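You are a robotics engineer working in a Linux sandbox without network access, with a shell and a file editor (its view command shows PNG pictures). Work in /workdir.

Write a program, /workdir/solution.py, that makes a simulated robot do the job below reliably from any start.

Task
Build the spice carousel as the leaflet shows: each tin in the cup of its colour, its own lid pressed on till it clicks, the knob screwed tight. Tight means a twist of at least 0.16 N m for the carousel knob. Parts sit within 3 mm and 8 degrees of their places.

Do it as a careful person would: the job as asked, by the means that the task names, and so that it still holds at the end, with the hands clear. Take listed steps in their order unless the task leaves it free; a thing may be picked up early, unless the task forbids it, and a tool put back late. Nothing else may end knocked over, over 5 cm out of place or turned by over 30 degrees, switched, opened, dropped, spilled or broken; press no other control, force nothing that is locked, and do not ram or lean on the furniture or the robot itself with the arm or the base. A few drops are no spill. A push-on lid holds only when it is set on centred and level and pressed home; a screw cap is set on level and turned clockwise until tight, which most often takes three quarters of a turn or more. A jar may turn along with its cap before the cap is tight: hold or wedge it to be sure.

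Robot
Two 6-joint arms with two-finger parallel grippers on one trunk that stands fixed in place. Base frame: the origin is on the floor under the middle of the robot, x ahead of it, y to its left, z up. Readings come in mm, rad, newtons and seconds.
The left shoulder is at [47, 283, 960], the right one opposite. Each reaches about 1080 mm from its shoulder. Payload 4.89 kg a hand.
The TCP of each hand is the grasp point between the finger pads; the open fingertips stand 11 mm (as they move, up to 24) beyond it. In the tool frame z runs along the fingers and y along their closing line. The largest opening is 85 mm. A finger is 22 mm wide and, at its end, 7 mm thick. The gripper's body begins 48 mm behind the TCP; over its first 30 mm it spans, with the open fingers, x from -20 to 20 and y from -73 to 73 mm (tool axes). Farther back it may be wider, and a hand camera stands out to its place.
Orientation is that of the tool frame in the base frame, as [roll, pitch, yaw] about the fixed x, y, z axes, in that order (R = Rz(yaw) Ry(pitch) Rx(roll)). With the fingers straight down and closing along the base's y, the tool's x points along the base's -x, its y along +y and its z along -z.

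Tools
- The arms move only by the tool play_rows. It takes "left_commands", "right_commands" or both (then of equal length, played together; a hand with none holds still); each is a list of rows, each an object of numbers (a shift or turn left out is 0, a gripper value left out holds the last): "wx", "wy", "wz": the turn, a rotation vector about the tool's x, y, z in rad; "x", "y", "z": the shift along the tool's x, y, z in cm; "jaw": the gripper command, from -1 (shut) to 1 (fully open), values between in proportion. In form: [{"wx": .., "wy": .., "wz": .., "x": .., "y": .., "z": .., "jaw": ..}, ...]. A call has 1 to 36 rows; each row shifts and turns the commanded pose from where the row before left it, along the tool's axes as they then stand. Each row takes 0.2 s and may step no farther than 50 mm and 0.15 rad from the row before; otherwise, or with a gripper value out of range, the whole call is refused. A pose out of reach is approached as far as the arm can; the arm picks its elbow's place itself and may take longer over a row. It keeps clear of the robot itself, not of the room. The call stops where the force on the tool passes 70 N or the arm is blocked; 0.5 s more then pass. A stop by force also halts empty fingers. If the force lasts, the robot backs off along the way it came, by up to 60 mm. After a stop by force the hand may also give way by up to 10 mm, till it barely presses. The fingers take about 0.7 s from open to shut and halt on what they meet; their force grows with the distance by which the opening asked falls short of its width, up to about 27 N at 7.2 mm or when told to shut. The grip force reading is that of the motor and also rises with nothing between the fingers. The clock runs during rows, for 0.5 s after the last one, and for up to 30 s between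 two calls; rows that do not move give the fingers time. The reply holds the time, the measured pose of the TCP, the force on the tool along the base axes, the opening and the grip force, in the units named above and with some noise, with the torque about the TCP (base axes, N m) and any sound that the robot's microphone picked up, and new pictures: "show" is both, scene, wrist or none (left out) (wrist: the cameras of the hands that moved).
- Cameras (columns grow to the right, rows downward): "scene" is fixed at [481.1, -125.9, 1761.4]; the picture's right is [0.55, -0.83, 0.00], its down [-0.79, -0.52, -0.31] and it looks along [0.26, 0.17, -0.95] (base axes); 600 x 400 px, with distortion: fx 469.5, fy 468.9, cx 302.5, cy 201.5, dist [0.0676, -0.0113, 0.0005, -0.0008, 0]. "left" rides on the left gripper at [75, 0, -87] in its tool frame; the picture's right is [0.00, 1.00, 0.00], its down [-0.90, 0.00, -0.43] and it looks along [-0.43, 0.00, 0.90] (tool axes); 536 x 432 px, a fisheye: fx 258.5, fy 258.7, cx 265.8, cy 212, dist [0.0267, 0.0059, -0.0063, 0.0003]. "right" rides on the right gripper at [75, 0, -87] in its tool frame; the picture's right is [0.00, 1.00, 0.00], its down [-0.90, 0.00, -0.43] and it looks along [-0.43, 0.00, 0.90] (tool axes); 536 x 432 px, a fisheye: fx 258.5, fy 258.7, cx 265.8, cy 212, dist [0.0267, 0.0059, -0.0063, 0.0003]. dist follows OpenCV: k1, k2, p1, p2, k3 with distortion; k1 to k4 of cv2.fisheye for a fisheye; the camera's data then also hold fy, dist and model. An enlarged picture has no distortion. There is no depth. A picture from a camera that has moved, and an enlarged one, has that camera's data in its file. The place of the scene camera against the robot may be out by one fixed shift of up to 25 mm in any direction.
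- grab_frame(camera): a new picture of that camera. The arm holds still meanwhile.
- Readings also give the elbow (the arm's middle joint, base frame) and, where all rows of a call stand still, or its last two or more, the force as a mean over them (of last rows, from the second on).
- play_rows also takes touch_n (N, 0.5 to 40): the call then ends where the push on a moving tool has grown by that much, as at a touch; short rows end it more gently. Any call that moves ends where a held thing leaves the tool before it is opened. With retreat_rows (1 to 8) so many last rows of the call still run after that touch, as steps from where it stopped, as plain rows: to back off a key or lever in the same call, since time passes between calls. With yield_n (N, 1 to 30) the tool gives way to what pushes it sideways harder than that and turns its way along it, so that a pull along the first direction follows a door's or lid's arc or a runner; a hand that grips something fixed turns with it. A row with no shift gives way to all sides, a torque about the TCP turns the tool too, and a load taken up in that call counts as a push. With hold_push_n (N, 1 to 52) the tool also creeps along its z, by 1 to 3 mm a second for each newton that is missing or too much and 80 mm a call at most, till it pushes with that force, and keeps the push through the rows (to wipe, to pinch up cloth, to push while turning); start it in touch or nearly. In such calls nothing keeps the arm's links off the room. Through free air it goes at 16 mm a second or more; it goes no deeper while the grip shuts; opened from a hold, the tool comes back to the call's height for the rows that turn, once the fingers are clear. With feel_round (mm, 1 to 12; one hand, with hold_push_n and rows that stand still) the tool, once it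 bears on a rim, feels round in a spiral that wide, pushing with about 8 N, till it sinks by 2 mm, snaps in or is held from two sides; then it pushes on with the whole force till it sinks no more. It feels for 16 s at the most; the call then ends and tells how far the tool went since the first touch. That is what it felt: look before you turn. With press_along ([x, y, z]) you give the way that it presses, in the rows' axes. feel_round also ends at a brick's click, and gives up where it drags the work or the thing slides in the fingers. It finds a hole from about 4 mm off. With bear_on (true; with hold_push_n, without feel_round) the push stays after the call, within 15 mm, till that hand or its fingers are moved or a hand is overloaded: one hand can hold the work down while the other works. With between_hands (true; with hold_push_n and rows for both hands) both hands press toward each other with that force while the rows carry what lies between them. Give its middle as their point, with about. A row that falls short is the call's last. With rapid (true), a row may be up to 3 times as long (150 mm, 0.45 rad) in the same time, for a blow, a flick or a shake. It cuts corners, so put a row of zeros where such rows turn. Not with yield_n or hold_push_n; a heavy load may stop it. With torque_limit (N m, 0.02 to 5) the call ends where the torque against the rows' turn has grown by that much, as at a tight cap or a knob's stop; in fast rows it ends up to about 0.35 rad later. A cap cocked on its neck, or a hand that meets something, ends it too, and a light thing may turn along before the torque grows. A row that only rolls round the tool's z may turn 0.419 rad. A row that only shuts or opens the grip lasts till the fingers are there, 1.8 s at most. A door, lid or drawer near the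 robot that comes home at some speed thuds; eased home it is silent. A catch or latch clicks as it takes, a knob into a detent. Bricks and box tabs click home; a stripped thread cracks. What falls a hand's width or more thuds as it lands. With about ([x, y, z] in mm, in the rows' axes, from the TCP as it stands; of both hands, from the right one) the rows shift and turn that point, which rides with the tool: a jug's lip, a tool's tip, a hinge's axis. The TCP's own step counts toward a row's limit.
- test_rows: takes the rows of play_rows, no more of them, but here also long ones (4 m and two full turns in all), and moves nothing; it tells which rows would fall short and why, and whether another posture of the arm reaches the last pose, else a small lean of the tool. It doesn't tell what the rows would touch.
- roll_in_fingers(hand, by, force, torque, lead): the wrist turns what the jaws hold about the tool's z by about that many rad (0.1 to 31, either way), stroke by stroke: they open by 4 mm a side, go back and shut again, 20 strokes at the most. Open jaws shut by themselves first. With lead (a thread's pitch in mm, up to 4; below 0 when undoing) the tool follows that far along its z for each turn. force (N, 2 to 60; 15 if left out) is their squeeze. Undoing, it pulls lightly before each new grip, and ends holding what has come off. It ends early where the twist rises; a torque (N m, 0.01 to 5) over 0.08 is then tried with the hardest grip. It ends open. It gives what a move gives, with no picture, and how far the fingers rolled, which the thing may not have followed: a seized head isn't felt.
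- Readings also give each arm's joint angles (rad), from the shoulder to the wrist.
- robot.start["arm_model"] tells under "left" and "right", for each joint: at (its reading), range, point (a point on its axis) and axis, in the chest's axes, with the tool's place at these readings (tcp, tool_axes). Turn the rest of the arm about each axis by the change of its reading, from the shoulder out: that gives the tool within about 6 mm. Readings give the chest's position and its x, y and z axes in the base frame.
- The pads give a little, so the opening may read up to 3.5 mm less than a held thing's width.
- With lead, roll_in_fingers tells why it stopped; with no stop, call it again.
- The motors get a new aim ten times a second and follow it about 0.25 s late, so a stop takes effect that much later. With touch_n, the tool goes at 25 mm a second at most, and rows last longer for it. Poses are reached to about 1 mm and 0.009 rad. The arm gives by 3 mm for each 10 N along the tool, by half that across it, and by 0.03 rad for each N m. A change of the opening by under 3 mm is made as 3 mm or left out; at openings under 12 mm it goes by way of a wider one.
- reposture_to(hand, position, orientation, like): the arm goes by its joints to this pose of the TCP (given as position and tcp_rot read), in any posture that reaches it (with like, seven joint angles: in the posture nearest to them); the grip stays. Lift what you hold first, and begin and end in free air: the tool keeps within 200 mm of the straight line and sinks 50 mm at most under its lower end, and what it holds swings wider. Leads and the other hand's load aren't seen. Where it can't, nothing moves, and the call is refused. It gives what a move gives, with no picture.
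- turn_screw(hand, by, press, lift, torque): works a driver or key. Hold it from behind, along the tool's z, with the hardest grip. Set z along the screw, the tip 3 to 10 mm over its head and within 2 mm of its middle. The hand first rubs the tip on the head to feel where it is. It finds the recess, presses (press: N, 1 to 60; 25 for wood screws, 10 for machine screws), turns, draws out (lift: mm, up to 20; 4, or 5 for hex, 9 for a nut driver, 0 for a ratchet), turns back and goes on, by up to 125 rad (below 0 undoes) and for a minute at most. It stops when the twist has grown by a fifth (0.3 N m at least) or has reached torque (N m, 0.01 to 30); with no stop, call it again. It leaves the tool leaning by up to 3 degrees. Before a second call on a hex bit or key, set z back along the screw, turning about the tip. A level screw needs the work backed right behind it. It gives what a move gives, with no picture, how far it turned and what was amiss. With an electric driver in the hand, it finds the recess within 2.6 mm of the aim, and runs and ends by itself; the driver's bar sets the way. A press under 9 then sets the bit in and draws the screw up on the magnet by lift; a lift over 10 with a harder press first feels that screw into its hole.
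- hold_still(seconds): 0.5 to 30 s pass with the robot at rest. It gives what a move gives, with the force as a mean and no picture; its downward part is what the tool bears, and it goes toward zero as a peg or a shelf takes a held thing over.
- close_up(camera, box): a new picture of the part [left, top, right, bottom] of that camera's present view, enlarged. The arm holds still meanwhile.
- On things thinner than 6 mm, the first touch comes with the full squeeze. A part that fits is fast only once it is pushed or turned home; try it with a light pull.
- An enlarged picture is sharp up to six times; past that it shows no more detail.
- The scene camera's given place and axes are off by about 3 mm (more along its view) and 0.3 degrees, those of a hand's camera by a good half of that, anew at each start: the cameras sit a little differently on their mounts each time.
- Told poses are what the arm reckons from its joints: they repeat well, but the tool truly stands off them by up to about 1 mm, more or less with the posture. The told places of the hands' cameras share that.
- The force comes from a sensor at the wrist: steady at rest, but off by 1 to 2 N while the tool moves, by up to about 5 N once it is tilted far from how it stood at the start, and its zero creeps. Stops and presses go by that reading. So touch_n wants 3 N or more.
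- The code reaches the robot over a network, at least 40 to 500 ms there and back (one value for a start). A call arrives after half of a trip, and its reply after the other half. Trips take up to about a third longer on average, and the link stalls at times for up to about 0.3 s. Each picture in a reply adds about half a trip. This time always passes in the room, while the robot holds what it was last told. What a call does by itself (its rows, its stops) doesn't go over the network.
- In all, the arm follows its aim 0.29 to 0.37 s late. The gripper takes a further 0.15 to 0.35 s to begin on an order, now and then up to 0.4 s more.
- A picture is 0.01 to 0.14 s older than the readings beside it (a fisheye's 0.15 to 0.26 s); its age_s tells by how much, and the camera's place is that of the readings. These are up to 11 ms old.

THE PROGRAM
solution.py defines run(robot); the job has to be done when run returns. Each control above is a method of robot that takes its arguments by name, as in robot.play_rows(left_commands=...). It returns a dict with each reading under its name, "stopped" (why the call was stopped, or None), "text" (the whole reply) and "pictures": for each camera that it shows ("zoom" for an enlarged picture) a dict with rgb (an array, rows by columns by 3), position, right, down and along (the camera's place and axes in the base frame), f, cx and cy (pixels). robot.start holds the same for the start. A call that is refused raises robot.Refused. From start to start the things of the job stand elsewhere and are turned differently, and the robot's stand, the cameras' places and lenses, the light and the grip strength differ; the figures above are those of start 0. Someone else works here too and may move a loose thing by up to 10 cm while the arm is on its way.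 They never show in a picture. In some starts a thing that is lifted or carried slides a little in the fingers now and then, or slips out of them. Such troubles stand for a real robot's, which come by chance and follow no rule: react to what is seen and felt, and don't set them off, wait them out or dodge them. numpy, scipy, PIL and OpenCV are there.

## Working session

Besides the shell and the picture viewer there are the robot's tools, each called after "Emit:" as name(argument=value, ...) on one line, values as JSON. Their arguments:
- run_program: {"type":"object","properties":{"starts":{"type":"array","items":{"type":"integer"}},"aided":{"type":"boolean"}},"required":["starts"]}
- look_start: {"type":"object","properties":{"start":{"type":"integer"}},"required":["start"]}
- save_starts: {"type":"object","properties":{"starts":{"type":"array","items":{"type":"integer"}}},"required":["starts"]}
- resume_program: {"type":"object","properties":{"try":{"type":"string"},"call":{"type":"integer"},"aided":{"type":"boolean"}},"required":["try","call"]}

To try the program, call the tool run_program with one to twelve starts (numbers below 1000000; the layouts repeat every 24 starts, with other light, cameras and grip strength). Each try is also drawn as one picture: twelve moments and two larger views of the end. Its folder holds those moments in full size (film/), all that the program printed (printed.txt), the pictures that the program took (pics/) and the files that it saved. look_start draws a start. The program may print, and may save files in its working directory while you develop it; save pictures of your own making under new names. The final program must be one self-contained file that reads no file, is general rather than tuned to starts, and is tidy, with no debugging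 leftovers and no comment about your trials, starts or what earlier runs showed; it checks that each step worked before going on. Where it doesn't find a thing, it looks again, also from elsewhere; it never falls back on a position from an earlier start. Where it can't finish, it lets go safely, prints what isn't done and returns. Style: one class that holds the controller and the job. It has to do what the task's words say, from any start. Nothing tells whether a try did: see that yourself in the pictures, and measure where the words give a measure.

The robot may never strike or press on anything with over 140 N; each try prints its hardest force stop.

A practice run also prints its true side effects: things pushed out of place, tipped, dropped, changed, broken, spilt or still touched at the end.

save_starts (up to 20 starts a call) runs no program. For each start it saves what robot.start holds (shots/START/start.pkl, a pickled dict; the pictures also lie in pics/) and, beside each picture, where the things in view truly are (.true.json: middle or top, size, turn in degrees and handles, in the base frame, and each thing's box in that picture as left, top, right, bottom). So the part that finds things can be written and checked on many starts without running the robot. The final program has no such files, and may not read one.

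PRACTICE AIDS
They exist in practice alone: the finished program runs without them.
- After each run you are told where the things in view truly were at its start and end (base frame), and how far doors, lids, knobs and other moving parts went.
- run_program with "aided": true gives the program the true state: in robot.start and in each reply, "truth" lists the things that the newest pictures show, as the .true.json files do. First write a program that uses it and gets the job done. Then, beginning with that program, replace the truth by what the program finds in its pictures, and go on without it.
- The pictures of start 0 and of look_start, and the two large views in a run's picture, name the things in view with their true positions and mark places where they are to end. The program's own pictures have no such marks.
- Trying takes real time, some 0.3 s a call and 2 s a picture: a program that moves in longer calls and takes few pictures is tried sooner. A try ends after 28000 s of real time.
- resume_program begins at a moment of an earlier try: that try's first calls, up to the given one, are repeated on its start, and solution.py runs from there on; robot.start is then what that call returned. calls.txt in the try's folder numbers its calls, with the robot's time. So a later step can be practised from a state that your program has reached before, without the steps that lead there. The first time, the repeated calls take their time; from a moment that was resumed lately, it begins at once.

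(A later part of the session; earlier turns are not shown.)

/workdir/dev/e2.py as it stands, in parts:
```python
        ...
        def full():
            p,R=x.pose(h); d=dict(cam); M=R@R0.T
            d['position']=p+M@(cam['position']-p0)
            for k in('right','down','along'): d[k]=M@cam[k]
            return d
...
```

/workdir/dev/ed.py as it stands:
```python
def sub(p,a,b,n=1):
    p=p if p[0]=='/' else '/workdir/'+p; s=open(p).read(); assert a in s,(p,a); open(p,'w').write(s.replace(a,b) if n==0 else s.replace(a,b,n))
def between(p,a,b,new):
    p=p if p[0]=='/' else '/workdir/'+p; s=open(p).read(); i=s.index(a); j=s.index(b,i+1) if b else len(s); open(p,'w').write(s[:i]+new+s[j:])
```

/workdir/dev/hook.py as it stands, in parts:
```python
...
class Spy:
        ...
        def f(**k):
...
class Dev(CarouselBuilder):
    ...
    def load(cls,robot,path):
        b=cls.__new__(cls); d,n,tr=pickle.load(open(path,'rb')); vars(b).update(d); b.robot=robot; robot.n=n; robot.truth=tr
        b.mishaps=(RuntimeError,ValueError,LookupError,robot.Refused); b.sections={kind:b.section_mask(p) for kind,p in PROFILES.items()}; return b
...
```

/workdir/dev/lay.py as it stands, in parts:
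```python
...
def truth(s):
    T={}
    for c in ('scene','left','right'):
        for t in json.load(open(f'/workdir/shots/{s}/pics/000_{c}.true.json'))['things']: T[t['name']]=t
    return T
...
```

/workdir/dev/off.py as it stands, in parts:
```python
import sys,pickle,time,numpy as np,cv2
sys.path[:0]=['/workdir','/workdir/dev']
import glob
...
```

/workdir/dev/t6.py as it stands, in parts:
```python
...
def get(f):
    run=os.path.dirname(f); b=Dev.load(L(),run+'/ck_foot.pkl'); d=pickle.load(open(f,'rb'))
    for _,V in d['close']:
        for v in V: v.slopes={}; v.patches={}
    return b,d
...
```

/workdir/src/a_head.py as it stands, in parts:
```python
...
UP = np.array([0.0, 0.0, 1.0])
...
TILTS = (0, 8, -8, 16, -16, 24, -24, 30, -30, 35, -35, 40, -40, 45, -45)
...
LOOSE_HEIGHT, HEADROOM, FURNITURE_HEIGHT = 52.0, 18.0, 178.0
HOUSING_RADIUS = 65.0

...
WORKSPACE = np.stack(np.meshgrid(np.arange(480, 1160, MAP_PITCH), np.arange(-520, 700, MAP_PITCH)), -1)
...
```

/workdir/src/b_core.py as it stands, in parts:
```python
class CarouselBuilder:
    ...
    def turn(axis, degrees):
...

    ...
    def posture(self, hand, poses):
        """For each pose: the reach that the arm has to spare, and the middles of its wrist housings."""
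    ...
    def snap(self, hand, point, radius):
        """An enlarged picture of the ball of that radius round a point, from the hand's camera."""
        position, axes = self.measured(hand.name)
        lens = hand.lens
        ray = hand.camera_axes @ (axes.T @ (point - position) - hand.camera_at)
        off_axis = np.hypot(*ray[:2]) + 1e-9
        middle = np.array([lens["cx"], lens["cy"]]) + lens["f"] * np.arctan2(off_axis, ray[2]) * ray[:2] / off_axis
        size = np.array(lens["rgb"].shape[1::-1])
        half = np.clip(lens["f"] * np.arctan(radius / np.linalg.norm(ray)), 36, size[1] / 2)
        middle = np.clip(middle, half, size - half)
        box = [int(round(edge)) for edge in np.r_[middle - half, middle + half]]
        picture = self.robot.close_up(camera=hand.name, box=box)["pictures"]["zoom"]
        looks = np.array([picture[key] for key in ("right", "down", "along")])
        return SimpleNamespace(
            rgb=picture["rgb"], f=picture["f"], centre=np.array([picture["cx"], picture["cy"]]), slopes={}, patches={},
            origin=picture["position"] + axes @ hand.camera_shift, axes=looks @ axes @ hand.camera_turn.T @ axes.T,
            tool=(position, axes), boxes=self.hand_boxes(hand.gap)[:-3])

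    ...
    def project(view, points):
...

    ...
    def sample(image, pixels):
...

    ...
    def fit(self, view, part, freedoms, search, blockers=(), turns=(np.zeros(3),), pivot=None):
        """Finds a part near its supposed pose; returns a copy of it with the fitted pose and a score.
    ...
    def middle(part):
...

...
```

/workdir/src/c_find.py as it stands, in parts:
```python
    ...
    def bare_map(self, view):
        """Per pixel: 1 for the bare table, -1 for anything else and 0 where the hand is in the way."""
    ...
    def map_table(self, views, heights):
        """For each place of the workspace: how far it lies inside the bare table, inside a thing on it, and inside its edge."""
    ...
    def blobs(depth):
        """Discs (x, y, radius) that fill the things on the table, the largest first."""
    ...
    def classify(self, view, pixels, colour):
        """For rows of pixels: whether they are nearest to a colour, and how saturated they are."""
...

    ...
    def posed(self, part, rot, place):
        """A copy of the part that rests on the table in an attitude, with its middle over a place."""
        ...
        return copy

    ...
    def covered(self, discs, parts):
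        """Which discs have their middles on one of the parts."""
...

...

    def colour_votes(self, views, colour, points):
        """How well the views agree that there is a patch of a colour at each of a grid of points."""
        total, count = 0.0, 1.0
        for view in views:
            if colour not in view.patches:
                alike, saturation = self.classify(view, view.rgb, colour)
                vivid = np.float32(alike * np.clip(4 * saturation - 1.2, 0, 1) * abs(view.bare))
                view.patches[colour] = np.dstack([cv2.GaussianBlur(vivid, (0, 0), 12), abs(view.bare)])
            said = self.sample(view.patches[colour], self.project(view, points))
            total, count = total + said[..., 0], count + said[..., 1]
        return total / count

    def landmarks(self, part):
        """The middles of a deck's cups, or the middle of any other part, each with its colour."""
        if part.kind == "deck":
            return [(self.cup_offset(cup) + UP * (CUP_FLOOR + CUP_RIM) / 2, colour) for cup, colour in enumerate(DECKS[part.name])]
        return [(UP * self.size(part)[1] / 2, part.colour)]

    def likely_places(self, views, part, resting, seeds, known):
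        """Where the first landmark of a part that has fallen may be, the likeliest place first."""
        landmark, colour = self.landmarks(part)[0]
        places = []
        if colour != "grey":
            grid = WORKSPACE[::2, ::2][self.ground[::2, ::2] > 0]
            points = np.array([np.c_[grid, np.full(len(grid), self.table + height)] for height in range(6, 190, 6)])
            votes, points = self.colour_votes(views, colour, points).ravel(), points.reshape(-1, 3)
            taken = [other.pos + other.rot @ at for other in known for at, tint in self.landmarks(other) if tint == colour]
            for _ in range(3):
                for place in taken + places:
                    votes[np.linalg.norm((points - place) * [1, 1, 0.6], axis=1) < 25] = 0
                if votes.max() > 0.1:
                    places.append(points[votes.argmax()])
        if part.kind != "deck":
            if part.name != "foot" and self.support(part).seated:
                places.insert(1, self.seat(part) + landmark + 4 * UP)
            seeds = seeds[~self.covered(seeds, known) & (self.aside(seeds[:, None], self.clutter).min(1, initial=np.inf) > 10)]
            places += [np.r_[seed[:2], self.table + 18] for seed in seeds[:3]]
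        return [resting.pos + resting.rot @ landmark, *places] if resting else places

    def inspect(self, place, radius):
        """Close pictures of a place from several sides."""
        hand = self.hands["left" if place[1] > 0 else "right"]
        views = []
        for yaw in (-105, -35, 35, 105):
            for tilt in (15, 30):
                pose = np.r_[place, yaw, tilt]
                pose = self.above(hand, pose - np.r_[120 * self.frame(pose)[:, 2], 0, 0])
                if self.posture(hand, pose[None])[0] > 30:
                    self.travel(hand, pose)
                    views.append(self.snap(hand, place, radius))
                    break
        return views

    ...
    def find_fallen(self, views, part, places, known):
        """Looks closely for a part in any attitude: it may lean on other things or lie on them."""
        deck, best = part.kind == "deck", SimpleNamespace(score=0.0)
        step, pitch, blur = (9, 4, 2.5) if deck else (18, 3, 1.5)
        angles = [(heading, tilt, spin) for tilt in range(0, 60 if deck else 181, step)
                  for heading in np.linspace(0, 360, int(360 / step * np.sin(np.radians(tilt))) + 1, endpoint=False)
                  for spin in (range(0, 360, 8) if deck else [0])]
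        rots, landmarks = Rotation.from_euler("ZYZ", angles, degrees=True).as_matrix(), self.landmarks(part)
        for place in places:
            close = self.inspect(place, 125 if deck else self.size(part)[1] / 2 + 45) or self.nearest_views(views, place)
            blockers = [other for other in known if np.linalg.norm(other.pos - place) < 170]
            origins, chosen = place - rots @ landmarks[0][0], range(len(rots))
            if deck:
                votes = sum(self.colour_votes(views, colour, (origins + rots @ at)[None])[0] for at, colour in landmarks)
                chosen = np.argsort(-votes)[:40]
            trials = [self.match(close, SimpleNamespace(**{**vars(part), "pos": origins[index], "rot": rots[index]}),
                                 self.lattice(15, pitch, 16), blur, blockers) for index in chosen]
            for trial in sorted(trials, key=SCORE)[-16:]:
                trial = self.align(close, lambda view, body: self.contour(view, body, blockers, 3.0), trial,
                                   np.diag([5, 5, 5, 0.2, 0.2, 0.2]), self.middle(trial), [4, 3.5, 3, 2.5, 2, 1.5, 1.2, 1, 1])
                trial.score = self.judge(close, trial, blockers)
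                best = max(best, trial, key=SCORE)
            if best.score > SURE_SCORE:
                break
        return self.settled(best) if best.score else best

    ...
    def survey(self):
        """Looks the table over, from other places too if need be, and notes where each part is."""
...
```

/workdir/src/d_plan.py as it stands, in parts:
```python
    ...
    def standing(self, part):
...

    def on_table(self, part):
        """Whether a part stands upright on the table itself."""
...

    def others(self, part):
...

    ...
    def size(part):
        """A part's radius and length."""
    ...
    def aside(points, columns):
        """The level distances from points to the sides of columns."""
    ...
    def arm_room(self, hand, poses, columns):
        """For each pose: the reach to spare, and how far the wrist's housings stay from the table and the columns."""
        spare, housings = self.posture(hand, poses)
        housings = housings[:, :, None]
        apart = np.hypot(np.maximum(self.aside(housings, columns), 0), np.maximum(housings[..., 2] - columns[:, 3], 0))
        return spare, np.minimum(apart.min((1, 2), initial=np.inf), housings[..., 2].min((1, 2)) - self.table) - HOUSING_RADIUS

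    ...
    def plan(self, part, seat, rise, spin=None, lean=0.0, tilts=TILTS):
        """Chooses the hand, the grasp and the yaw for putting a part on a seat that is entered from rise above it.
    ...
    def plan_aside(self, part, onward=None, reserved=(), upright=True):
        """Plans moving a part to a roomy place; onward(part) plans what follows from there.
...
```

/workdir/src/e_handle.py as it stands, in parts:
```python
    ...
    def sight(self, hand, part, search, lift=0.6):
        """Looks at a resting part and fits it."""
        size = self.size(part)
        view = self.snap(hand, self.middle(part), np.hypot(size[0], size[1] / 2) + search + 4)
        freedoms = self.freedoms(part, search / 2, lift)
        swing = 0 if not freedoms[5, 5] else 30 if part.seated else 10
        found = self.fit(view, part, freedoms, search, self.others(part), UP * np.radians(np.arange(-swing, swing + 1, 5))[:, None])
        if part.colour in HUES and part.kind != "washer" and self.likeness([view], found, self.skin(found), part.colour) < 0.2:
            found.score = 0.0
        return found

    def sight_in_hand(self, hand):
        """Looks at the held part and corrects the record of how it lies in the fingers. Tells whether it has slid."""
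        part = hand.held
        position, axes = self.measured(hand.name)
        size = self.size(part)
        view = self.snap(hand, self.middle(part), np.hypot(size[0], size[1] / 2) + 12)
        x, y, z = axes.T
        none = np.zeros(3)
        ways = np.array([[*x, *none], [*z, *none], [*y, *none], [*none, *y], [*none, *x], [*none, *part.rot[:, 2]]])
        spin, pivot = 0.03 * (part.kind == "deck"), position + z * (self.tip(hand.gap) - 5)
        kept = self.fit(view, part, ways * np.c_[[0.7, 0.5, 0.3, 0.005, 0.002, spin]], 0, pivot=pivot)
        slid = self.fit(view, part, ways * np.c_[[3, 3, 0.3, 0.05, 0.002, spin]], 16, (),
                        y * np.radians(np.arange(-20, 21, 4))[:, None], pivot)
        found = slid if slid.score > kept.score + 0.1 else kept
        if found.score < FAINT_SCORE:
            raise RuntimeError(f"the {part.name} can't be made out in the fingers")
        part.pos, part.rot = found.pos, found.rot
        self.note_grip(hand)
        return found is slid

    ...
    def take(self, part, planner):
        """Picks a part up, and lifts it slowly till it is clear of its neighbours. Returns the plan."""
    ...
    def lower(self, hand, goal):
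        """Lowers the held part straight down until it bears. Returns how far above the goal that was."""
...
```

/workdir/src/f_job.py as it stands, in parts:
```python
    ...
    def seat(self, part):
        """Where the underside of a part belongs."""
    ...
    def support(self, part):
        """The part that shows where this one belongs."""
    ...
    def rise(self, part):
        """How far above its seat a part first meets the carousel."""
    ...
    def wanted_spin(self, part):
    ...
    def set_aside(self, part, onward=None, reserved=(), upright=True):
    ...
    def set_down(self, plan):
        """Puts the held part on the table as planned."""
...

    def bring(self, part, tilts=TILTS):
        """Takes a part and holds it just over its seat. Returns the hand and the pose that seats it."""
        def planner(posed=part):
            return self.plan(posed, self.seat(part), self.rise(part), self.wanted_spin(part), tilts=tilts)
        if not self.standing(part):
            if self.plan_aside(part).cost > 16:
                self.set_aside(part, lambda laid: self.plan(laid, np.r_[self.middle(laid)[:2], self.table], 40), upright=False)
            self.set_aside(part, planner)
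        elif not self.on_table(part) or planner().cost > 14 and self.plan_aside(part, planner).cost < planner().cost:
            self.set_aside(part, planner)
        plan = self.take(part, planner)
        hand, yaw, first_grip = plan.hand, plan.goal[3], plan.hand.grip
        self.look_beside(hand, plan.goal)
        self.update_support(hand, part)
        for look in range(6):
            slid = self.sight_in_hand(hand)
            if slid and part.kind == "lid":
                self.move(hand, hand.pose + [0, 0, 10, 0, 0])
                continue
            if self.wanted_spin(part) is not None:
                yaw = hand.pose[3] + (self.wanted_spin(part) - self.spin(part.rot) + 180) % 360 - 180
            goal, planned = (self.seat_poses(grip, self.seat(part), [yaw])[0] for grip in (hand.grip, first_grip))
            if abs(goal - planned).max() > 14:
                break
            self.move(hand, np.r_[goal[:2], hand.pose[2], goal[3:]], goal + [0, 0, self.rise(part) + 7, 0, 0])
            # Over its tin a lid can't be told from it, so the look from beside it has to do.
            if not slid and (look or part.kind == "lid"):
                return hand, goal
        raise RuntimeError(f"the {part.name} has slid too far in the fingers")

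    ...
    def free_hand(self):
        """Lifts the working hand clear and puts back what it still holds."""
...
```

View /tmp/m.png

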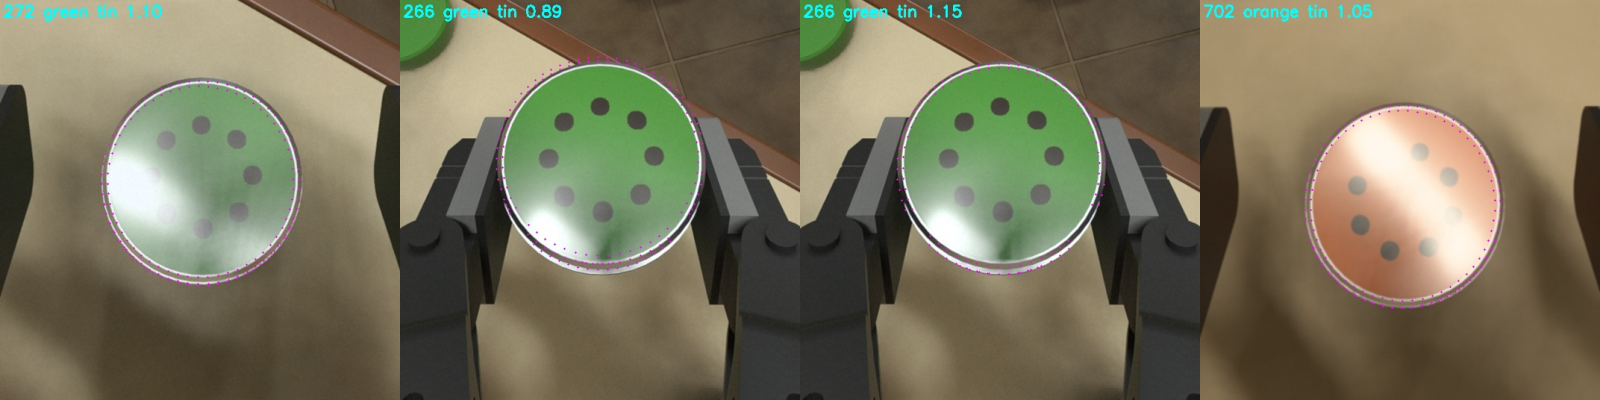

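```bash
cd /workdir; cat > /tmp/e4.py <<'EOF'
import sys; sys.path.insert(0,'/workdir/dev')
from ed import *
B='/workdir/src/b_core.py'; C='/workdir/src/c_find.py'; D='/workdir/src/d_plan.py'; E='/workdir/src/e_handle.py'; F='/workdir/src/f_job.py'; A='/workdir/src/a_head.py'
between(E,'        found = self.fit(view, part, freedoms, search, self.others(part)','    def sight_in_hand','''        turns = UP * np.radians(np.arange(-swing, swing + 1, 5))[:, None]
        return self.fit(view, part, freedoms, search, self.others(part), turns)

''')
sub(D,'''how far the wrist's housings stay from the table and the columns."""
        spare, housings = self.posture(hand, poses)
        housings = housings[:, :, None]
''','''how far the wrist's housings stay from the table and the columns."""
        spare, housings = self.posture(hand, poses)
        spare[(np.linalg.norm(housings[..., :2] - hand.home[:2] * [1, -1], axis=2) < PARKING_RADIUS).any(1)] = 0
        housings = housings[:, :, None]
''')
sub(A,'HOUSING_RADIUS = 65.0','# The size of the wrist\'s housings, and how far they keep from the place where the other hand waits.\nHOUSING_RADIUS, PARKING_RADIUS = 65.0, 190.0')
between(C,'    def likely_places(','    def inspect(','''    def likely_places(self, views, part, resting, seeds, known):
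        """Where the first landmark of a part that has fallen may be, the likeliest place first."""
        landmark, colour = self.landmarks(part)[0]
        places, last = [], part.pos[:2] if part.name in self.parts else WORKSPACE.mean((0, 1))
        if colour != "grey":
            grid, columns = WORKSPACE[::2, ::2][self.ground[::2, ::2] > 0], self.columns(known)
            points = np.array([np.c_[grid, np.full(len(grid), self.table + height)] for height in range(6, 190, 6)])
            below = np.where(self.aside(grid[:, None], columns) < 25, columns[:, 3], 0).max(1, initial=self.table)
            votes = self.colour_votes(views, colour, points, known) * (points[..., 2] < below + 45)
            votes, points = (votes / (1 + np.linalg.norm(grid - last, axis=1) / 400)).ravel(), points.reshape(-1, 3)
            while len(places) < 3 and votes.max() > 0.05:
                places.append(points[votes.argmax()])
                votes[np.linalg.norm((points - places[-1]) * [1, 1, 0.6], axis=1) < 25] = 0
        if part.kind != "deck":
            if part.name != "foot" and self.support(part).seated:
                places.insert(1, self.seat(part) + landmark + 4 * UP)
            seeds = seeds[~self.covered(seeds, known) & (self.aside(seeds[:, None], self.clutter).min(1, initial=np.inf) > 10)]
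            order = np.argsort(np.linalg.norm(seeds[:, :2] - last, axis=1) - 10 * seeds[:, 2])
            places += [np.r_[seed[:2], self.table + 18] for seed in seeds[order[:3]]]
        return [resting.pos + resting.rot @ landmark, *places] if resting else places

''')
between(C,'    def colour_votes(','    def landmarks(','''    def colour_votes(self, views, colour, points, known):
        """How well the views agree that there is a patch of a colour at each of a grid of points, on no known part."""
        skins = [self.skin(part, index + (part.kind == "deck")) for part in known
                 for index, (_, tint) in enumerate(self.landmarks(part)) if tint == colour]
        total, count = 0.0, 1.0
        for view in views:
            alike, saturation = self.classify(view, view.rgb, colour)
            vivid = np.float32(alike * np.clip(4 * saturation - 1.2, 0, 1) * abs(view.bare))
            for skin in skins:
                cv2.fillConvexPoly(vivid, cv2.convexHull(np.int32(self.project(view, skin).clip(-9999, 9999))), 0)
            said = self.sample(np.dstack([cv2.GaussianBlur(vivid, (0, 0), 12), abs(view.bare)]), self.project(view, points))
            total, count = total + said[..., 0], count + said[..., 1]
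        return total / count

''')
sub(C,'(origins + rots @ at)[None])[0] for at, colour in landmarks)','(origins + rots @ at)[None], known)[0]\n                            for at, colour in landmarks)')
sub(B,'slopes={}, patches={},','slopes={},')
EOF
python3 /tmp/e4.py
cat > dev/t10.py <<'EOF'
from t6 import *
import glob
from multiprocessing import Pool
def one(f):
    cv2.setNumThreads(1)
    b,d=get(f); T=d['truth']; p=d['part']; run=os.path.dirname(f); n=int(f.split('fallen')[1][:-4])
    if T['centre'][2]<700: return ''
    sv=min((int(x.split('survey')[1][:-4]) for x in glob.glob(run+'/survey*.pkl') if int(x.split('survey')[1][:-4])>=n))
    S=pickle.load(open(f'{run}/survey{sv}.pkl','rb')); V=S['views']; vars(b).update(pickle.loads(S['before'])[0]); p=b.kit[p.name]
    for v in V: v.bare=b.bare_map(v)
    seeds=b.blobs(b.map_table(V,(3,15,30,48))[1]); t=time.process_time()
    P=b.likely_places(V,p,None,seeds,d['known'])
    tgt=np.array(T['centre']); tol=lambda x: abs(x-tgt).max()<17
    if p.kind=='deck': q=d['result']; tgt=q.pos+q.rot@b.landmarks(p)[0][0]
    return f"{f[-24:]} {p.name} tilt {T['tilt']} old {[i for i,x in enumerate(d['places']) if tol(x)]} new {[i for i,x in enumerate(P) if tol(x)]} best {min(P,key=lambda x:abs(x-tgt).max()).round()-tgt.round()} {time.process_time()-t:.1f}s"
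if __name__=='__main__':
    for r in Pool(2).imap(one,sorted(glob.glob('/workdir/runs/02[34]_*/fallen*.pkl'))):
        if r: print(r,flush=True)
EOF
OMP_NUM_THREADS=1 python3 dev/t10.py > /tmp/o0; grep -c . /tmp/o0; grep -v 'new \[0' /tmp/o0
```

```text
119
23_start72/fallen296.pkl green lid tilt 0 old [0, 4] new [3] best [10. -1. 11.] 0.5s
23_start72/fallen304.pkl orange lid tilt 0 old [0, 4] new [2, 3] best [ 9. 10. -1.] 0.5s
23_start72/fallen399.pkl teal tin tilt 0 old [1] new [1] best [-1. -1.  3.] 0.5s
23_start73/fallen206.pkl herb deck tilt 0 old [0, 2] new [1] best [ 7.  3. -2.] 0.4s
023_start73/fallen65.pkl foot tilt 0 old [0] new [] best [  0.  -2. -60.] 0.0s
23_start74/fallen125.pkl herb deck tilt 0 old [0, 3] new [1] best [ 5. -1. -2.] 0.4s
23_start74/fallen235.pkl green tin tilt 0 old [0, 3, 5] new [4] best [ 3.  1. -6.] 0.6s
23_start74/fallen304.pkl teal tin tilt 87 old [] new [2] best [  4.  -4. -17.] 0.6s
23_start74/fallen371.pkl teal tin tilt 87 old [0] new [2] best [  4.  -4. -17.] 0.6s
23_start74/fallen621.pkl orange tin tilt 90 old [] new [3] best [ 9.  5. -4.] 0.5s
23_start74/fallen702.pkl yellow tin tilt 180 old [0, 5] new [4] best [ 4. -2. -8.] 0.6s
23_start74/fallen725.pkl yellow tin tilt 180 old [0, 5] new [4] best [ 4. -2. -8.] 0.5s
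23_start74/fallen767.pkl yellow tin tilt 180 old [0, 5] new [4] best [ 2. -6. -8.] 0.6s
023_start75/fallen63.pkl foot tilt 0 old [0] new [] best [ -4.   2. -59.] 0.0s
23_start76/fallen445.pkl orange tin tilt 2 old [1] new [1] best [-2.  0.  5.] 0.6s
23_start77/fallen150.pkl herb deck tilt 0 old [0] new [] best [  6.   1. -21.] 0.6s
23_start77/fallen165.pkl yellow tin tilt 0 old [] new [] best [11. -5. 28.] 0.6s
23_start77/fallen191.pkl yellow tin tilt 0 old [] new [] best [17. -5.  4.] 0.6s
23_start77/fallen257.pkl yellow tin tilt 0 old [0, 2, 5] new [1, 2] best [-2. 14. -2.] 0.6s
23_start78/fallen167.pkl herb deck tilt 23 old [1] new [1, 2] best [ 4.  6. -4.] 0.4s
23_start78/fallen271.pkl green tin tilt 0 old [2] new [] best [ 1. -2. 17.] 0.4s
23_start78/fallen275.pkl purple tin tilt 0 old [2] new [2, 3] best [-14. -13.  15.] 0.4s
023_start78/fallen61.pkl foot tilt 0 old [0] new [] best [ -1.  -2. -59.] 0.0s
4_start100/fallen101.pkl red tin tilt 0 old [0, 4] new [3] best [ 1. -3. -7.] 0.6s
4_start100/fallen453.pkl spacer tilt 0 old [0, 4] new [1] best [ 7.  1. -8.] 0.0s
4_start100/fallen577.pkl orange tin tilt 0 old [0, 5] new [4] best [ 2.  1. -7.] 0.7s
24_start100/fallen93.pkl herb deck tilt 0 old [0, 2] new [1] best [ 9. -6. -8.] 0.6s
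24_start96/fallen412.pkl spacer tilt 0 old [0] new [1] best [-2.  1. -7.] 0.0s
24_start96/fallen504.pkl orange tin tilt 0 old [0, 5] new [4] best [ 2. -1. -6.] 0.6s
24_start96/fallen596.pkl orange lid tilt 0 old [0] new [2, 4, 6] best [10. 10.  6.] 0.7s
24_start97/fallen523.pkl spacer tilt 90 old [0, 4] new [1, 2] best [-12.  -4.   8.] 0.0s
24_start97/fallen610.pkl red tin tilt 0 old [0, 5] new [4] best [ 0.  1. -6.] 0.4s
24_start97/fallen833.pkl yellow tin tilt 87 old [4] new [4] best [-1. -3. -5.] 0.4s
24_start98/fallen170.pkl green tin tilt 0 old [0, 5] new [4] best [ 2.  2. -6.] 0.6s
24_start98/fallen263.pkl spacer tilt 0 old [0] new [1] best [ 0. -4. -7.] 0.0s
24_start98/fallen354.pkl orange tin tilt 0 old [0, 5] new [4] best [ 2. -1. -6.] 0.6s
4_start99/fallen1012.pkl orange lid tilt 90 old [] new [2, 4, 5] best [-1. -8. -6.] 0.6s
4_start99/fallen1121.pkl orange lid tilt 90 old [] new [2, 4, 5] best [-4. -2. -6.] 0.5s
24_start99/fallen400.pkl green lid tilt 0 old [0, 4, 5] new [4] best [ 0. -1. 12.] 0.6s
24_start99/fallen462.pkl spacer tilt 90 old [0] new [2] best [-9. -2.  8.] 0.0s
24_start99/fallen899.pkl orange lid tilt 90 old [] new [2, 4, 5] best [-1. 10. -6.] 0.6s
```

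```bash
cd /workdir; cat > /tmp/e5.py <<'EOF'
import sys; sys.path.insert(0,'/workdir/dev')
from ed import *
C='/workdir/src/c_find.py'; F='/workdir/src/f_job.py'
sub(C,'''                votes[np.linalg.norm((points - places[-1]) * [1, 1, 0.6], axis=1) < 25] = 0
        if part.kind != "deck":
''','''                votes[np.linalg.norm((points - places[-1]) * [1, 1, 0.6], axis=1) < 25] = 0
        if part.kind != "deck":
            # The views agree best on the colour of a part's upper side, and its middle lies lower.
            places = [place - UP * self.size(part)[1] / 5 for place in places]
''')
between(F,'    def bring(','        plan = self.take(part, planner)','''    def stand_up(self, part, onward):
        """Stands a part on the table. Where one turn of the hand won't do, it is first laid down more handily."""
        if not self.standing(part) and self.plan_aside(part).cost > 16:
            self.set_aside(part, lambda laid: self.plan(laid, np.r_[self.middle(laid)[:2], self.table], 40), upright=False)
        self.set_aside(part, onward)

    def bring(self, part, tilts=TILTS):
        """Takes a part and holds it just over its seat. Returns the hand and the pose that seats it."""
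        def planner(posed=part):
            return self.plan(posed, self.seat(part), self.rise(part), self.wanted_spin(part), tilts=tilts)
        if not self.on_table(part) or planner().cost > 14 and self.plan_aside(part, planner).cost < planner().cost:
            self.stand_up(part, planner)
''')
EOF
python3 /tmp/e5.py
cat > dev/r5.py <<'EOF'
# turn parts over on purpose, then find them and stand them up again
class Flip(Dev):
    flipping=False
    def grasp_yaws(self,part,upright=False): return super().grasp_yaws(part,upright or self.flipping)
def run(robot):
    import traceback
    RNG=np.random.default_rng(int(robot.start['right_position'][0]*10))
    b=Flip(Spy(robot)); b.survey(); names=[RNG.choice(['green tin','red tin','orange tin']),RNG.choice(['teal tin','purple tin','yellow tin']),RNG.choice(['green lid','red lid','orange lid'])]
    def tryit(f,n):
        try: f(b.kit[n]); print(f.__name__,n,'ok',b.robot.truth[n]['tilt'])
        except Exception as e:
            print(f.__name__,n,repr(e)); b.free_hand()
    def flip(part):
        b.flipping=True
        b.set_aside(part,lambda laid:b.plan(laid,np.r_[b.middle(laid)[:2],b.table+b.size(laid)[1]],40,None,180.0),(),False)
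        q=b.posed(part,b.turn([0,1,0],180),b.middle(part)[:2])
        b.set_down(b.take(part,lambda:b.plan(part,q.pos,40,None,180.0)))
    def unflip(part):
        b.flipping=False; b.stand_up(part,None)
    for n in names: tryit(flip,n)
    for n in names: b.kit[n].pos,b.kit[n].rot=np.r_[b.kit[n].pos[:2]+20,b.table+60],np.eye(3)
    b.flipping=False; b.survey()
    for n in names: tryit(unflip,n)
EOF
./build.sh dev/r5.py
```

```text
(no output)
```

Emit:
run_program(starts=[102,103,104], aided=true)

```text
start 102: the program ran to its end; ended at 678 s after 251 calls; force stops 0; side effects: none; picture: runs/025_start102/film.png
truly, at the start (base frame, mm): carousel foot middle [880.0, -50.0, 816.0], turned -136.0 degrees; thrust washer middle [738.0, -120.0, 744.0], turned 104.0 degrees; spacer tube middle [781.0, -287.0, 765.0], turned -135.0 degrees; herb deck middle [1001.0, -183.0, 755.0], turned -76.0 degrees; thyme tin middle [899.0, 189.0, 764.0], turned 115.0 degrees; sage tin middle [861.0, -252.0, 766.0], turned 99.0 degrees; basil tin middle [832.0, 129.0, 766.0], turned -143.0 degrees; spice deck middle [1024.0, 260.0, 755.0], turned -127.0 degrees; chili tin middle [739.0, 127.0, 764.0], turned -148.0 degrees; annatto tin middle [860.0, 273.0, 764.0], turned 118.0 degrees; mustard tin middle [803.0, -163.0, 766.0], turned 138.0 degrees; green tin lid middle [785.0, 62.0, 746.0], turned -146.0 degrees; red tin lid middle [782.0, 339.0, 746.0], turned 112.0 degrees; orange tin lid middle [799.0, 209.0, 746.0], turned -66.0 degrees; carousel knob middle [736.0, -242.0, 754.0], turned -122.0 degrees; thumb nut middle [806.0, 490.0, 751.0], turned -91.0 degrees
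truly, at the end (base frame, mm): carousel foot middle [880.0, -50.0, 816.0], turned -136.0 degrees; thrust washer middle [738.0, -120.0, 744.0], turned 104.0 degrees; spacer tube middle [781.0, -287.0, 765.0], turned -135.0 degrees; herb deck middle [1001.0, -183.0, 755.0], turned -76.0 degrees; thyme tin middle [760.0, -27.0, 764.0], turned -86.0 degrees; sage tin middle [861.0, -252.0, 766.0], turned 99.0 degrees; basil tin middle [832.0, 129.0, 766.0], turned -143.0 degrees; spice deck middle [1024.0, 260.0, 755.0], turned -127.0 degrees; chili tin middle [739.0, 127.0, 764.0], turned -148.0 degrees; annatto tin middle [860.0, 273.0, 764.0], turned 118.0 degrees; mustard tin middle [816.0, -166.0, 766.0], turned 138.0 degrees; green tin lid middle [786.0, 56.0, 746.0], turned -147.0 degrees; red tin lid middle [782.0, 339.0, 746.0], turned 112.0 degrees; orange tin lid middle [799.0, 209.0, 746.0], turned -66.0 degrees; carousel knob middle [736.0, -242.0, 754.0], turned -122.0 degrees; leaflet middle [1223.0, 18.0, 873.0], turned -91.0 degrees
flip green tin RuntimeError('the green tin is not where it was seen')
flip yellow tin RuntimeError('there is no way to take the yellow tin')
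flip green lid RuntimeError('there is no way to take the green lid')
unflip green tin RuntimeError('the green tin is not where it was seen')
unflip yellow tin ok 0
unflip green lid ok 0

start 103: the program crashed; ended at 222 s after 94 calls; force stops 0; side effects: none; picture: runs/025_start103/film.png
truly, at the start (base frame, mm): carousel foot middle [868.0, -13.0, 816.0], turned -91.0 degrees; thrust washer middle [714.0, -121.0, 744.0], turned -50.0 degrees; spacer tube middle [663.0, 231.0, 765.0], turned -62.0 degrees; herb deck middle [895.0, -219.0, 755.0], turned -76.0 degrees; thyme tin middle [761.0, 358.0, 764.0], turned 115.0 degrees; sage tin middle [740.0, -272.0, 766.0], turned -28.0 degrees; basil tin middle [676.0, -51.0, 766.0], turned -60.0 degrees; spice deck middle [827.0, 187.0, 755.0], turned -62.0 degrees; chili tin middle [633.0, 38.0, 764.0], turned 6.0 degrees; annatto tin middle [726.0, 273.0, 764.0], turned -168.0 degrees; mustard tin middle [788.0, -131.0, 766.0], turned 126.0 degrees; green tin lid middle [696.0, 81.0, 746.0], turned -121.0 degrees; red tin lid middle [672.0, 392.0, 746.0], turned -117.0 degrees; orange tin lid middle [729.0, 15.0, 746.0], turned 44.0 degrees; carousel knob middle [682.0, -332.0, 754.0], turned 163.0 degrees; thumb nut middle [700.0, 454.0, 751.0], turned -91.0 degrees
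truly, at the end (base frame, mm): carousel foot middle [868.0, -13.0, 816.0], turned -91.0 degrees; thrust washer middle [714.0, -121.0, 744.0], turned -50.0 degrees; spacer tube middle [663.0, 231.0, 765.0], turned -62.0 degrees; herb deck middle [895.0, -219.0, 755.0], turned -76.0 degrees; thyme tin middle [761.0, 358.0, 764.0], turned 115.0 degrees; sage tin middle [672.0, 146.0, 763.0], turned -50.0 degrees; basil tin middle [676.0, -51.0, 766.0], turned -60.0 degrees; spice deck middle [827.0, 187.0, 755.0], turned -62.0 degrees; chili tin middle [696.0, -208.0, 762.0], turned -91.0 degrees; annatto tin middle [726.0, 273.0, 764.0], turned -168.0 degrees; mustard tin middle [788.0, -131.0, 766.0], turned 126.0 degrees; green tin lid middle [696.0, 81.0, 746.0], turned -121.0 degrees; red tin lid middle [672.0, 392.0, 746.0], turned -117.0 degrees; orange tin lid middle [729.0, 15.0, 746.0], turned 44.0 degrees; carousel knob middle [682.0, -332.0, 754.0], turned 163.0 degrees; thumb nut middle [700.0, 454.0, 751.0], turned -91.0 degrees
flip red tin RuntimeError('the red tin is not where it was seen')
flip teal tin RuntimeError('the teal tin met something on its way down to the table')
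Traceback (most recent call last):
  File "solution.py", line 1602, in tryit
    try: f(b.kit[n]); print(f.__name__,n,'ok',b.robot.truth[n]['tilt'])
         ~^^^^^^^^^^
  File "solution.py", line 1609, in flip
    b.set_down(b.take(part,lambda:b.plan(part,q.pos,40,None,180.0)))
    ~~~~~~~~~~^^^^^^^^^^^^^^^^^^^^^^^^^^^^^^^^^^^^^^^^^^^^^^^^^^^^^^
  File "solution.py", line 1319, in set_down
    raise RuntimeError(f"the {part.name} met something on its way down to the table")
RuntimeError: the teal tin met something on its way down to the table

During handling of the above exception, another exception occurred:

Traceback (most recent call last):
  File "solution.py", line 1612, in run
    for n in names: tryit(flip,n)
                    ~~~~~^^^^^^^^
  File "solution.py", line 1604, in tryit
    print(f.__name__,n,repr(e)); b.free_hand()
                                 ~~~~~~~~~~~^^
  File "solution.py", line 1564, in free_hand
    e=traceback.format_exc(); self.robot.log('!! MISHAP',e.splitlines()[-1] if 'RuntimeError' in e else e); self.save(f'mishap{self.robot.n}'); return super().free_hand()
                                                                                                                                                       ~~~~~~~~~~~~~~~~~^^
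  File "solution.py", line 1479, in free_hand
    self.set_down(hand.way_back)
    ~~~~~~~~~~~~~^^^^^^^^^^^^^^^
  File "solution.py", line 1323, in set_down
    self.locate(hand, part)
    ~~~~~~~~~~~^^^^^^^^^^^^
  File "solution.py", line 857, in locate
    raise RuntimeError(f"the {part.name} is not where it was seen")
RuntimeError: the teal tin is not where it was seen

start 104: the program ran to its end; ended at 334 s after 143 calls; force stops 0; side effects: none; picture: runs/025_start104/film.png
truly, at the start (base frame, mm): carousel foot middle [868.0, -13.0, 816.0], turned -91.0 degrees; thrust washer middle [653.0, -53.0, 744.0], turned 124.0 degrees; spacer tube middle [694.0, -91.0, 765.0], turned 88.0 degrees; herb deck middle [895.0, -219.0, 755.0], turned -76.0 degrees; thyme tin middle [726.0, 158.0, 764.0], turned -149.0 degrees; sage tin middle [737.0, -326.0, 766.0], turned -120.0 degrees; basil tin middle [721.0, -180.0, 766.0], turned 3.0 degrees; spice deck middle [889.0, 217.0, 755.0], turned -82.0 degrees; chili tin middle [791.0, 114.0, 764.0], turned -170.0 degrees; annatto tin middle [733.0, 294.0, 764.0], turned -169.0 degrees; mustard tin middle [676.0, -282.0, 766.0], turned 118.0 degrees; green tin lid middle [735.0, 55.0, 746.0], turned -137.0 degrees; red tin lid middle [654.0, 132.0, 746.0], turned -123.0 degrees; orange tin lid middle [643.0, 248.0, 746.0], turned -169.0 degrees; carousel knob middle [633.0, -205.0, 754.0], turned 140.0 degrees; thumb nut middle [700.0, 454.0, 751.0], turned -91.0 degrees
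truly, at the end (base frame, mm): carousel foot middle [868.0, -13.0, 816.0], turned -91.0 degrees; thrust washer middle [653.0, -53.0, 744.0], turned 124.0 degrees; spacer tube middle [694.0, -91.0, 765.0], turned 88.0 degrees; herb deck middle [895.0, -219.0, 755.0], turned -76.0 degrees; thyme tin middle [732.0, 194.0, 764.0], turned -155.0 degrees; sage tin middle [774.0, -102.0, 766.0], turned -49.0 degrees; basil tin middle [721.0, -180.0, 766.0], turned 3.0 degrees; spice deck middle [889.0, 217.0, 755.0], turned -82.0 degrees; chili tin middle [791.0, 114.0, 764.0], turned -170.0 degrees; annatto tin middle [733.0, 294.0, 764.0], turned -169.0 degrees; mustard tin middle [676.0, -282.0, 766.0], turned 118.0 degrees; green tin lid middle [735.0, 55.0, 746.0], turned -137.0 degrees; red tin lid middle [654.0, 132.0, 746.0], turned -123.0 degrees; orange tin lid middle [665.0, 368.0, 746.0], turned -169.0 degrees; carousel knob middle [633.0, -205.0, 754.0], turned 140.0 degrees; thumb nut middle [700.0, 454.0, 751.0], turned -91.0 degrees
flip green tin RuntimeError('the green tin is not where it was seen')
flip teal tin RuntimeError('the teal tin is not where it was seen')
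flip orange lid RuntimeError('the fingers met something on their way down to the orange lid')
unflip green tin ok 0
unflip teal tin ok 0
unflip orange lid ok 0
```

```bash
cd /workdir; grep -v 'plan.*None' runs/025_start104/log.txt | sed -n '22,95p' | cut -c1-200
```

```text
  plan green tin ('left', [732, 169, 783, 60, -45], [717, 182, 774, 40, 45], 7.9) 0.1
  plan green tin ('left', [732, 194, 770, 40, -40], [723, 192, 763, 10, 50], 7.2) 0.2
  plan green tin ('left', [732, 169, 783, 60, -45], [641, 368, 774, 0, 45], 7.9) 0.1
  plan green tin ('left', [660, 368, 770, 0, -40], [651, 368, 763, 0, 50], 11.3) 0.1
  plan green tin ('left', [732, 169, 783, 60, -45], [645, 380, 774, -40, 45], 8.5) 0.1
  plan green tin ('left', [660, 368, 770, -40, -40], [652, 372, 763, -30, 50], 6.1) 0.1
  plan green tin ('left', [732, 169, 783, 60, -45], [645, 356, 774, 40, 45], 7.7) 0.1
  plan green tin ('left', [660, 368, 770, 40, -40], [653, 362, 763, 40, 50], 5.8) 0.2
  #27 61.4 play l n=1  p=[684.2, 371.2, 933.6] F=[0.4, -0.2, -0.5] T=[0.01, 0.05, 0.01] gap=66.7  | 
  #28 66.3 play l n=21  p=[731.7, 169.2, 828.8] F=[-0.8, -0.1, 0.2] T=[0.04, -0.14, 0.02] gap=66.7  | 
  fit 29 green tin d=[-0.8  7.2  0. ] rot=[0. 0. 0.] sc=0.20 n=157 mid=[725.2 165.2 763.3] true=[698.0, 203.0, 764.0] tilt=0
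!! MISHAP RuntimeError: the green tin is not where it was seen
== ck mishap29 call 29
  #30 67.5 play l n=1  p=[731.7, 169.3, 828.8] F=[-0.9, 0.0, 0.4] T=[0.04, -0.14, 0.03] gap=66.7  | 
  plan teal tin ('right', [746, -318, 795, 40, -45], [745, -304, 776, 0, 42], 12.2) 0.1
  plan teal tin ('right', [746, -318, 795, 40, -45], [764, -93, 776, -40, 42], 14.5) 0.1
  plan teal tin ('right', [775, -103, 771, 140, 45], [785, -104, 751, 100, -48], 26.1) 0.1
  plan teal tin ('right', [746, -318, 795, 40, -45], [722, -15, 776, -40, 42], 8.9) 0.1
  plan teal tin ('left', [731, -315, 795, 120, -45], [637, 368, 776, 0, 42], 19.4) 0.1
  plan teal tin ('left', [728, -318, 795, -40, 45], [644, 387, 776, 140, -42], 18.9) 0.1
  plan teal tin ('left', [729, -317, 795, -50, 45], [644, 349, 776, -140, -42], 17.6) 0.1
  plan teal tin ('left', [655, 359, 771, -140, 40], [660, 361, 750, -130, -53], 19.7) 0.2
  plan teal tin ('right', [746, -318, 795, 40, -45], [631, 20, 776, 0, 42], 8.0) 0.1
  plan teal tin ('left', [645, 20, 771, -180, 40], [659, 12, 750, -100, -53], 17.8) 0.2
  #31 70.7 play r n=1  p=[469.7, -398.7, 1015.6] F=[0.4, 0.3, 0.2] T=[-0.03, 0.04, 0.01] gap=71.3  | 
  #32 74.5 play l n=15  p=[470.0, 400.4, 1053.6] F=[0.6, -0.2, 0.1] T=[0.02, 0.02, -0.01] gap=66.7  | 
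  #33 78.0 play r n=14  p=[746.5, -317.9, 828.4] F=[-0.6, 0.6, -0.5] T=[-0.04, -0.02, 0.09] gap=71.3  | 
  fit 34 teal tin d=[0.2 0.7 0.8] rot=[0. 0. 0.] sc=1.15 n=73 mid=[ 737.2 -325.3  766. ] true=[737.0, -326.0, 766.0] tilt=0
  #35 79.5 play r n=2  p=[746.7, -316.9, 828.4] F=[-0.1, 0.6, -1.0] T=[-0.07, 0.07, 0.04] gap=71.3  | 
  #36 81.8 play r n=8 {'touch_n': 7.0} p=[746.5, -317.5, 795.3] F=[-0.6, 0.9, -0.9] T=[-0.11, 0.03, 0.12] gap=71.3  | 
  #37 84.1 play r n=1  p=[746.6, -317.5, 795.5] F=[-1.0, 0.7, -0.9] T=[-0.09, -0.02, 0.13] gap=47.3  | 
  #38 86.7 play r n=9  p=[746.5, -317.5, 865.5] F=[-0.3, 0.8, -2.3] T=[-0.13, 0.11, 0.08] gap=47.3  | 
  #39 91.0 play r n=18  p=[630.3, 20.4, 845.8] F=[0.9, 1.7, -0.5] T=[-0.23, 0.04, -0.2] gap=47.3  | 
  fit 40 teal tin (held) d=[ 0.1 -0.1 -0. ] rot=[-0. -0. -0.] sc=0.97 n=63 mid=[660.1  20.4 832. ] true=[660.0, 20.0, 832.0] tilt=87
  fit 40 teal tin (held) d=[ 2.9 -0.1 -1.7] rot=[-0.   0.5 -0. ] sc=1.07 n=63 mid=[662.9  20.4 830.5] true=[660.0, 20.0, 832.0] tilt=87
  #41 92.5 play r n=2  p=[630.4, 20.3, 845.8] F=[0.7, 1.2, -0.2] T=[-0.18, 0.04, -0.15] gap=47.3  | 
  #42 96.2 play r n=15 {'touch_n': 7.0} p=[630.5, 20.3, 779.7] F=[0.1, 1.3, -0.5] T=[-0.2, -0.03, -0.15] gap=47.3  | 
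  #43 98.1 play r n=6 {'touch_n': 5.0} p=[630.7, 20.3, 776.3] F=[0.8, 1.4, 0.8] T=[-0.19, 0.01, -0.15] gap=47.3 stopped in row 6 (right hand): TOUCH | 
  #44 99.4 play r n=1  p=[630.7, 20.3, 776.3] F=[0.2, 1.2, 0.2] T=[-0.17, -0.02, -0.14] gap=63.2  | 
  #45 101.0 play r n=4  p=[630.2, 20.3, 830.0] F=[0.8, 1.2, -0.1] T=[-0.19, 0.0, -0.16] gap=63.2  | 
  fit 46 teal tin d=[-3.4  5.2 -0.1] rot=[ -0.    0.  -10.3] sc=0.38 n=170 mid=[657.5  30.1 762.4] true=[660.0, 35.0, 763.0] tilt=87
!! MISHAP RuntimeError: the teal tin is not where it was seen
== ck mishap46 call 46
  #47 102.2 play r n=1  p=[630.2, 20.3, 829.9] F=[0.7, 1.0, -0.4] T=[-0.15, -0.05, -0.14] gap=63.2  | 
  plan orange lid ('left', [645, 241, 763, -70, -45], [642, 230, 772, 0, 45], 8.4) 0.2
  plan orange lid ('left', [665, 230, 771, 0, -45], [652, 230, 751, 0, 45], 23.5) 0.1
  plan orange lid ('left', [645, 241, 763, -70, -45], [647, 241, 772, -40, 45], 8.0) 0.1
  plan orange lid ('left', [663, 228, 772, 140, 30], [656, 238, 749, 120, -60], 23.3) 0.2
  plan orange lid ('left', [645, 241, 763, -70, -45], [647, 219, 772, 40, 45], 9.3) 0.1
  plan orange lid ('left', [663, 232, 772, -140, 30], [654, 223, 749, -130, -60], 19.0) 0.1
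  plan orange lid ('left', [645, 241, 763, -70, -45], [648, 368, 772, 0, 45], 8.4) 0.1
  plan orange lid ('left', [671, 368, 771, 0, -45], [658, 368, 751, 0, 45], 23.2) 0.1
  plan orange lid ('left', [645, 241, 763, -70, -45], [653, 379, 772, -40, 45], 8.6) 0.1
  plan orange lid ('left', [669, 365, 771, 140, 35], [659, 372, 750, 150, -55], 26.6) 0.1
  plan orange lid ('left', [645, 241, 763, -70, -45], [653, 357, 772, 40, 45], 9.1) 0.1
  plan orange lid ('left', [670, 371, 771, 40, -45], [660, 363, 751, 40, 45], 15.3) 0.1
  plan orange lid ('right', [639, 241, 763, 70, 45], [773, -101, 772, 140, -45], 17.3) 0.1
  plan orange lid ('right', [790, -115, 771, 140, 40], [785, -104, 751, 100, -50], 18.6) 0.1
  plan orange lid ('left', [634, 245, 763, 30, 45], [737, -29, 772, 140, -45], 20.4) 0.1
  #48 105.9 play l n=1  p=[470.1, 400.3, 1053.5] F=[0.1, -0.3, 0.4] T=[0.04, -0.01, -0.03] gap=70.8  | 
  #49 110.3 play r n=18  p=[469.8, -400.3, 1014.8] F=[-0.6, 1.0, 0.5] T=[-0.16, -0.08, -0.01] gap=63.2  | 
  #50 115.9 play l n=24  p=[645.5, 241.1, 828.1] F=[-0.3, 0.1, -0.1] T=[-0.1, -0.07, 0.01] gap=70.8  | 
  fit 51 orange lid d=[ 2.2 -1.4  0.5] rot=[0. 0. 0.] sc=1.16 n=73 mid=[644.2 247.6 746.1] true=[643.0, 248.0, 746.0] tilt=0
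  #52 117.7 play l n=4  p=[647.4, 239.4, 822.9] F=[-0.2, 0.2, -0.2] T=[-0.1, -0.05, 0.01] gap=70.8  | 
  #53 120.7 play l n=13 {'touch_n': 7.0} p=[647.3, 239.7, 775.5] F=[-0.6, 0.5, 0.9] T=[-0.11, -0.1, 0.01] gap=70.8 stopped in row 12 (left hand): TOUCH | 
!! MISHAP RuntimeError: the fingers met something on their way down to the orange lid
== ck mishap53 call 53
  #54 122.5 play l n=5  p=[647.2, 239.1, 828.4] F=[0.2, 0.2, -0.5] T=[-0.08, -0.02, 0.06] gap=70.8  | 
  #55 124.0 play r n=1  p=[470.0, -400.6, 1014.7] F=[0.5, -0.3, 0.3] T=[0.04, 0.06, 0.0] gap=85.3  | 
  #56 129.6 play l n=24  p=[469.2, 397.4, 1055.1] F=[0.6, -0.2, -0.1] T=[0.01, 0.05, -0.02] gap=70.8  | 
  #57 133.5 play r n=16  p=[699.3, -99.4, 1070.3] F=[0.0, -0.1, 0.7] T=[0.01, 0.0, 0.0] gap=85.3  | 
  #59 135.9 play r n=7  p=[799.8, -225.2, 1070.2] F=[0.7, 0.4, 0.4] T=[-0.07, 0.11, -0.02] gap=85.3  | 
  #61 138.3 play r n=7  p=[699.6, -349.7, 1070.0] F=[0.3, 0.2, 0.1] T=[-0.01, 0.04, 0.0] gap=85.3  | 
  #63 139.8 play l n=1  p=[469.5, 397.1, 1054.9] F=[-0.1, 0.1, 0.2] T=[-0.03, -0.05, -0.02] gap=85.3  | 
```

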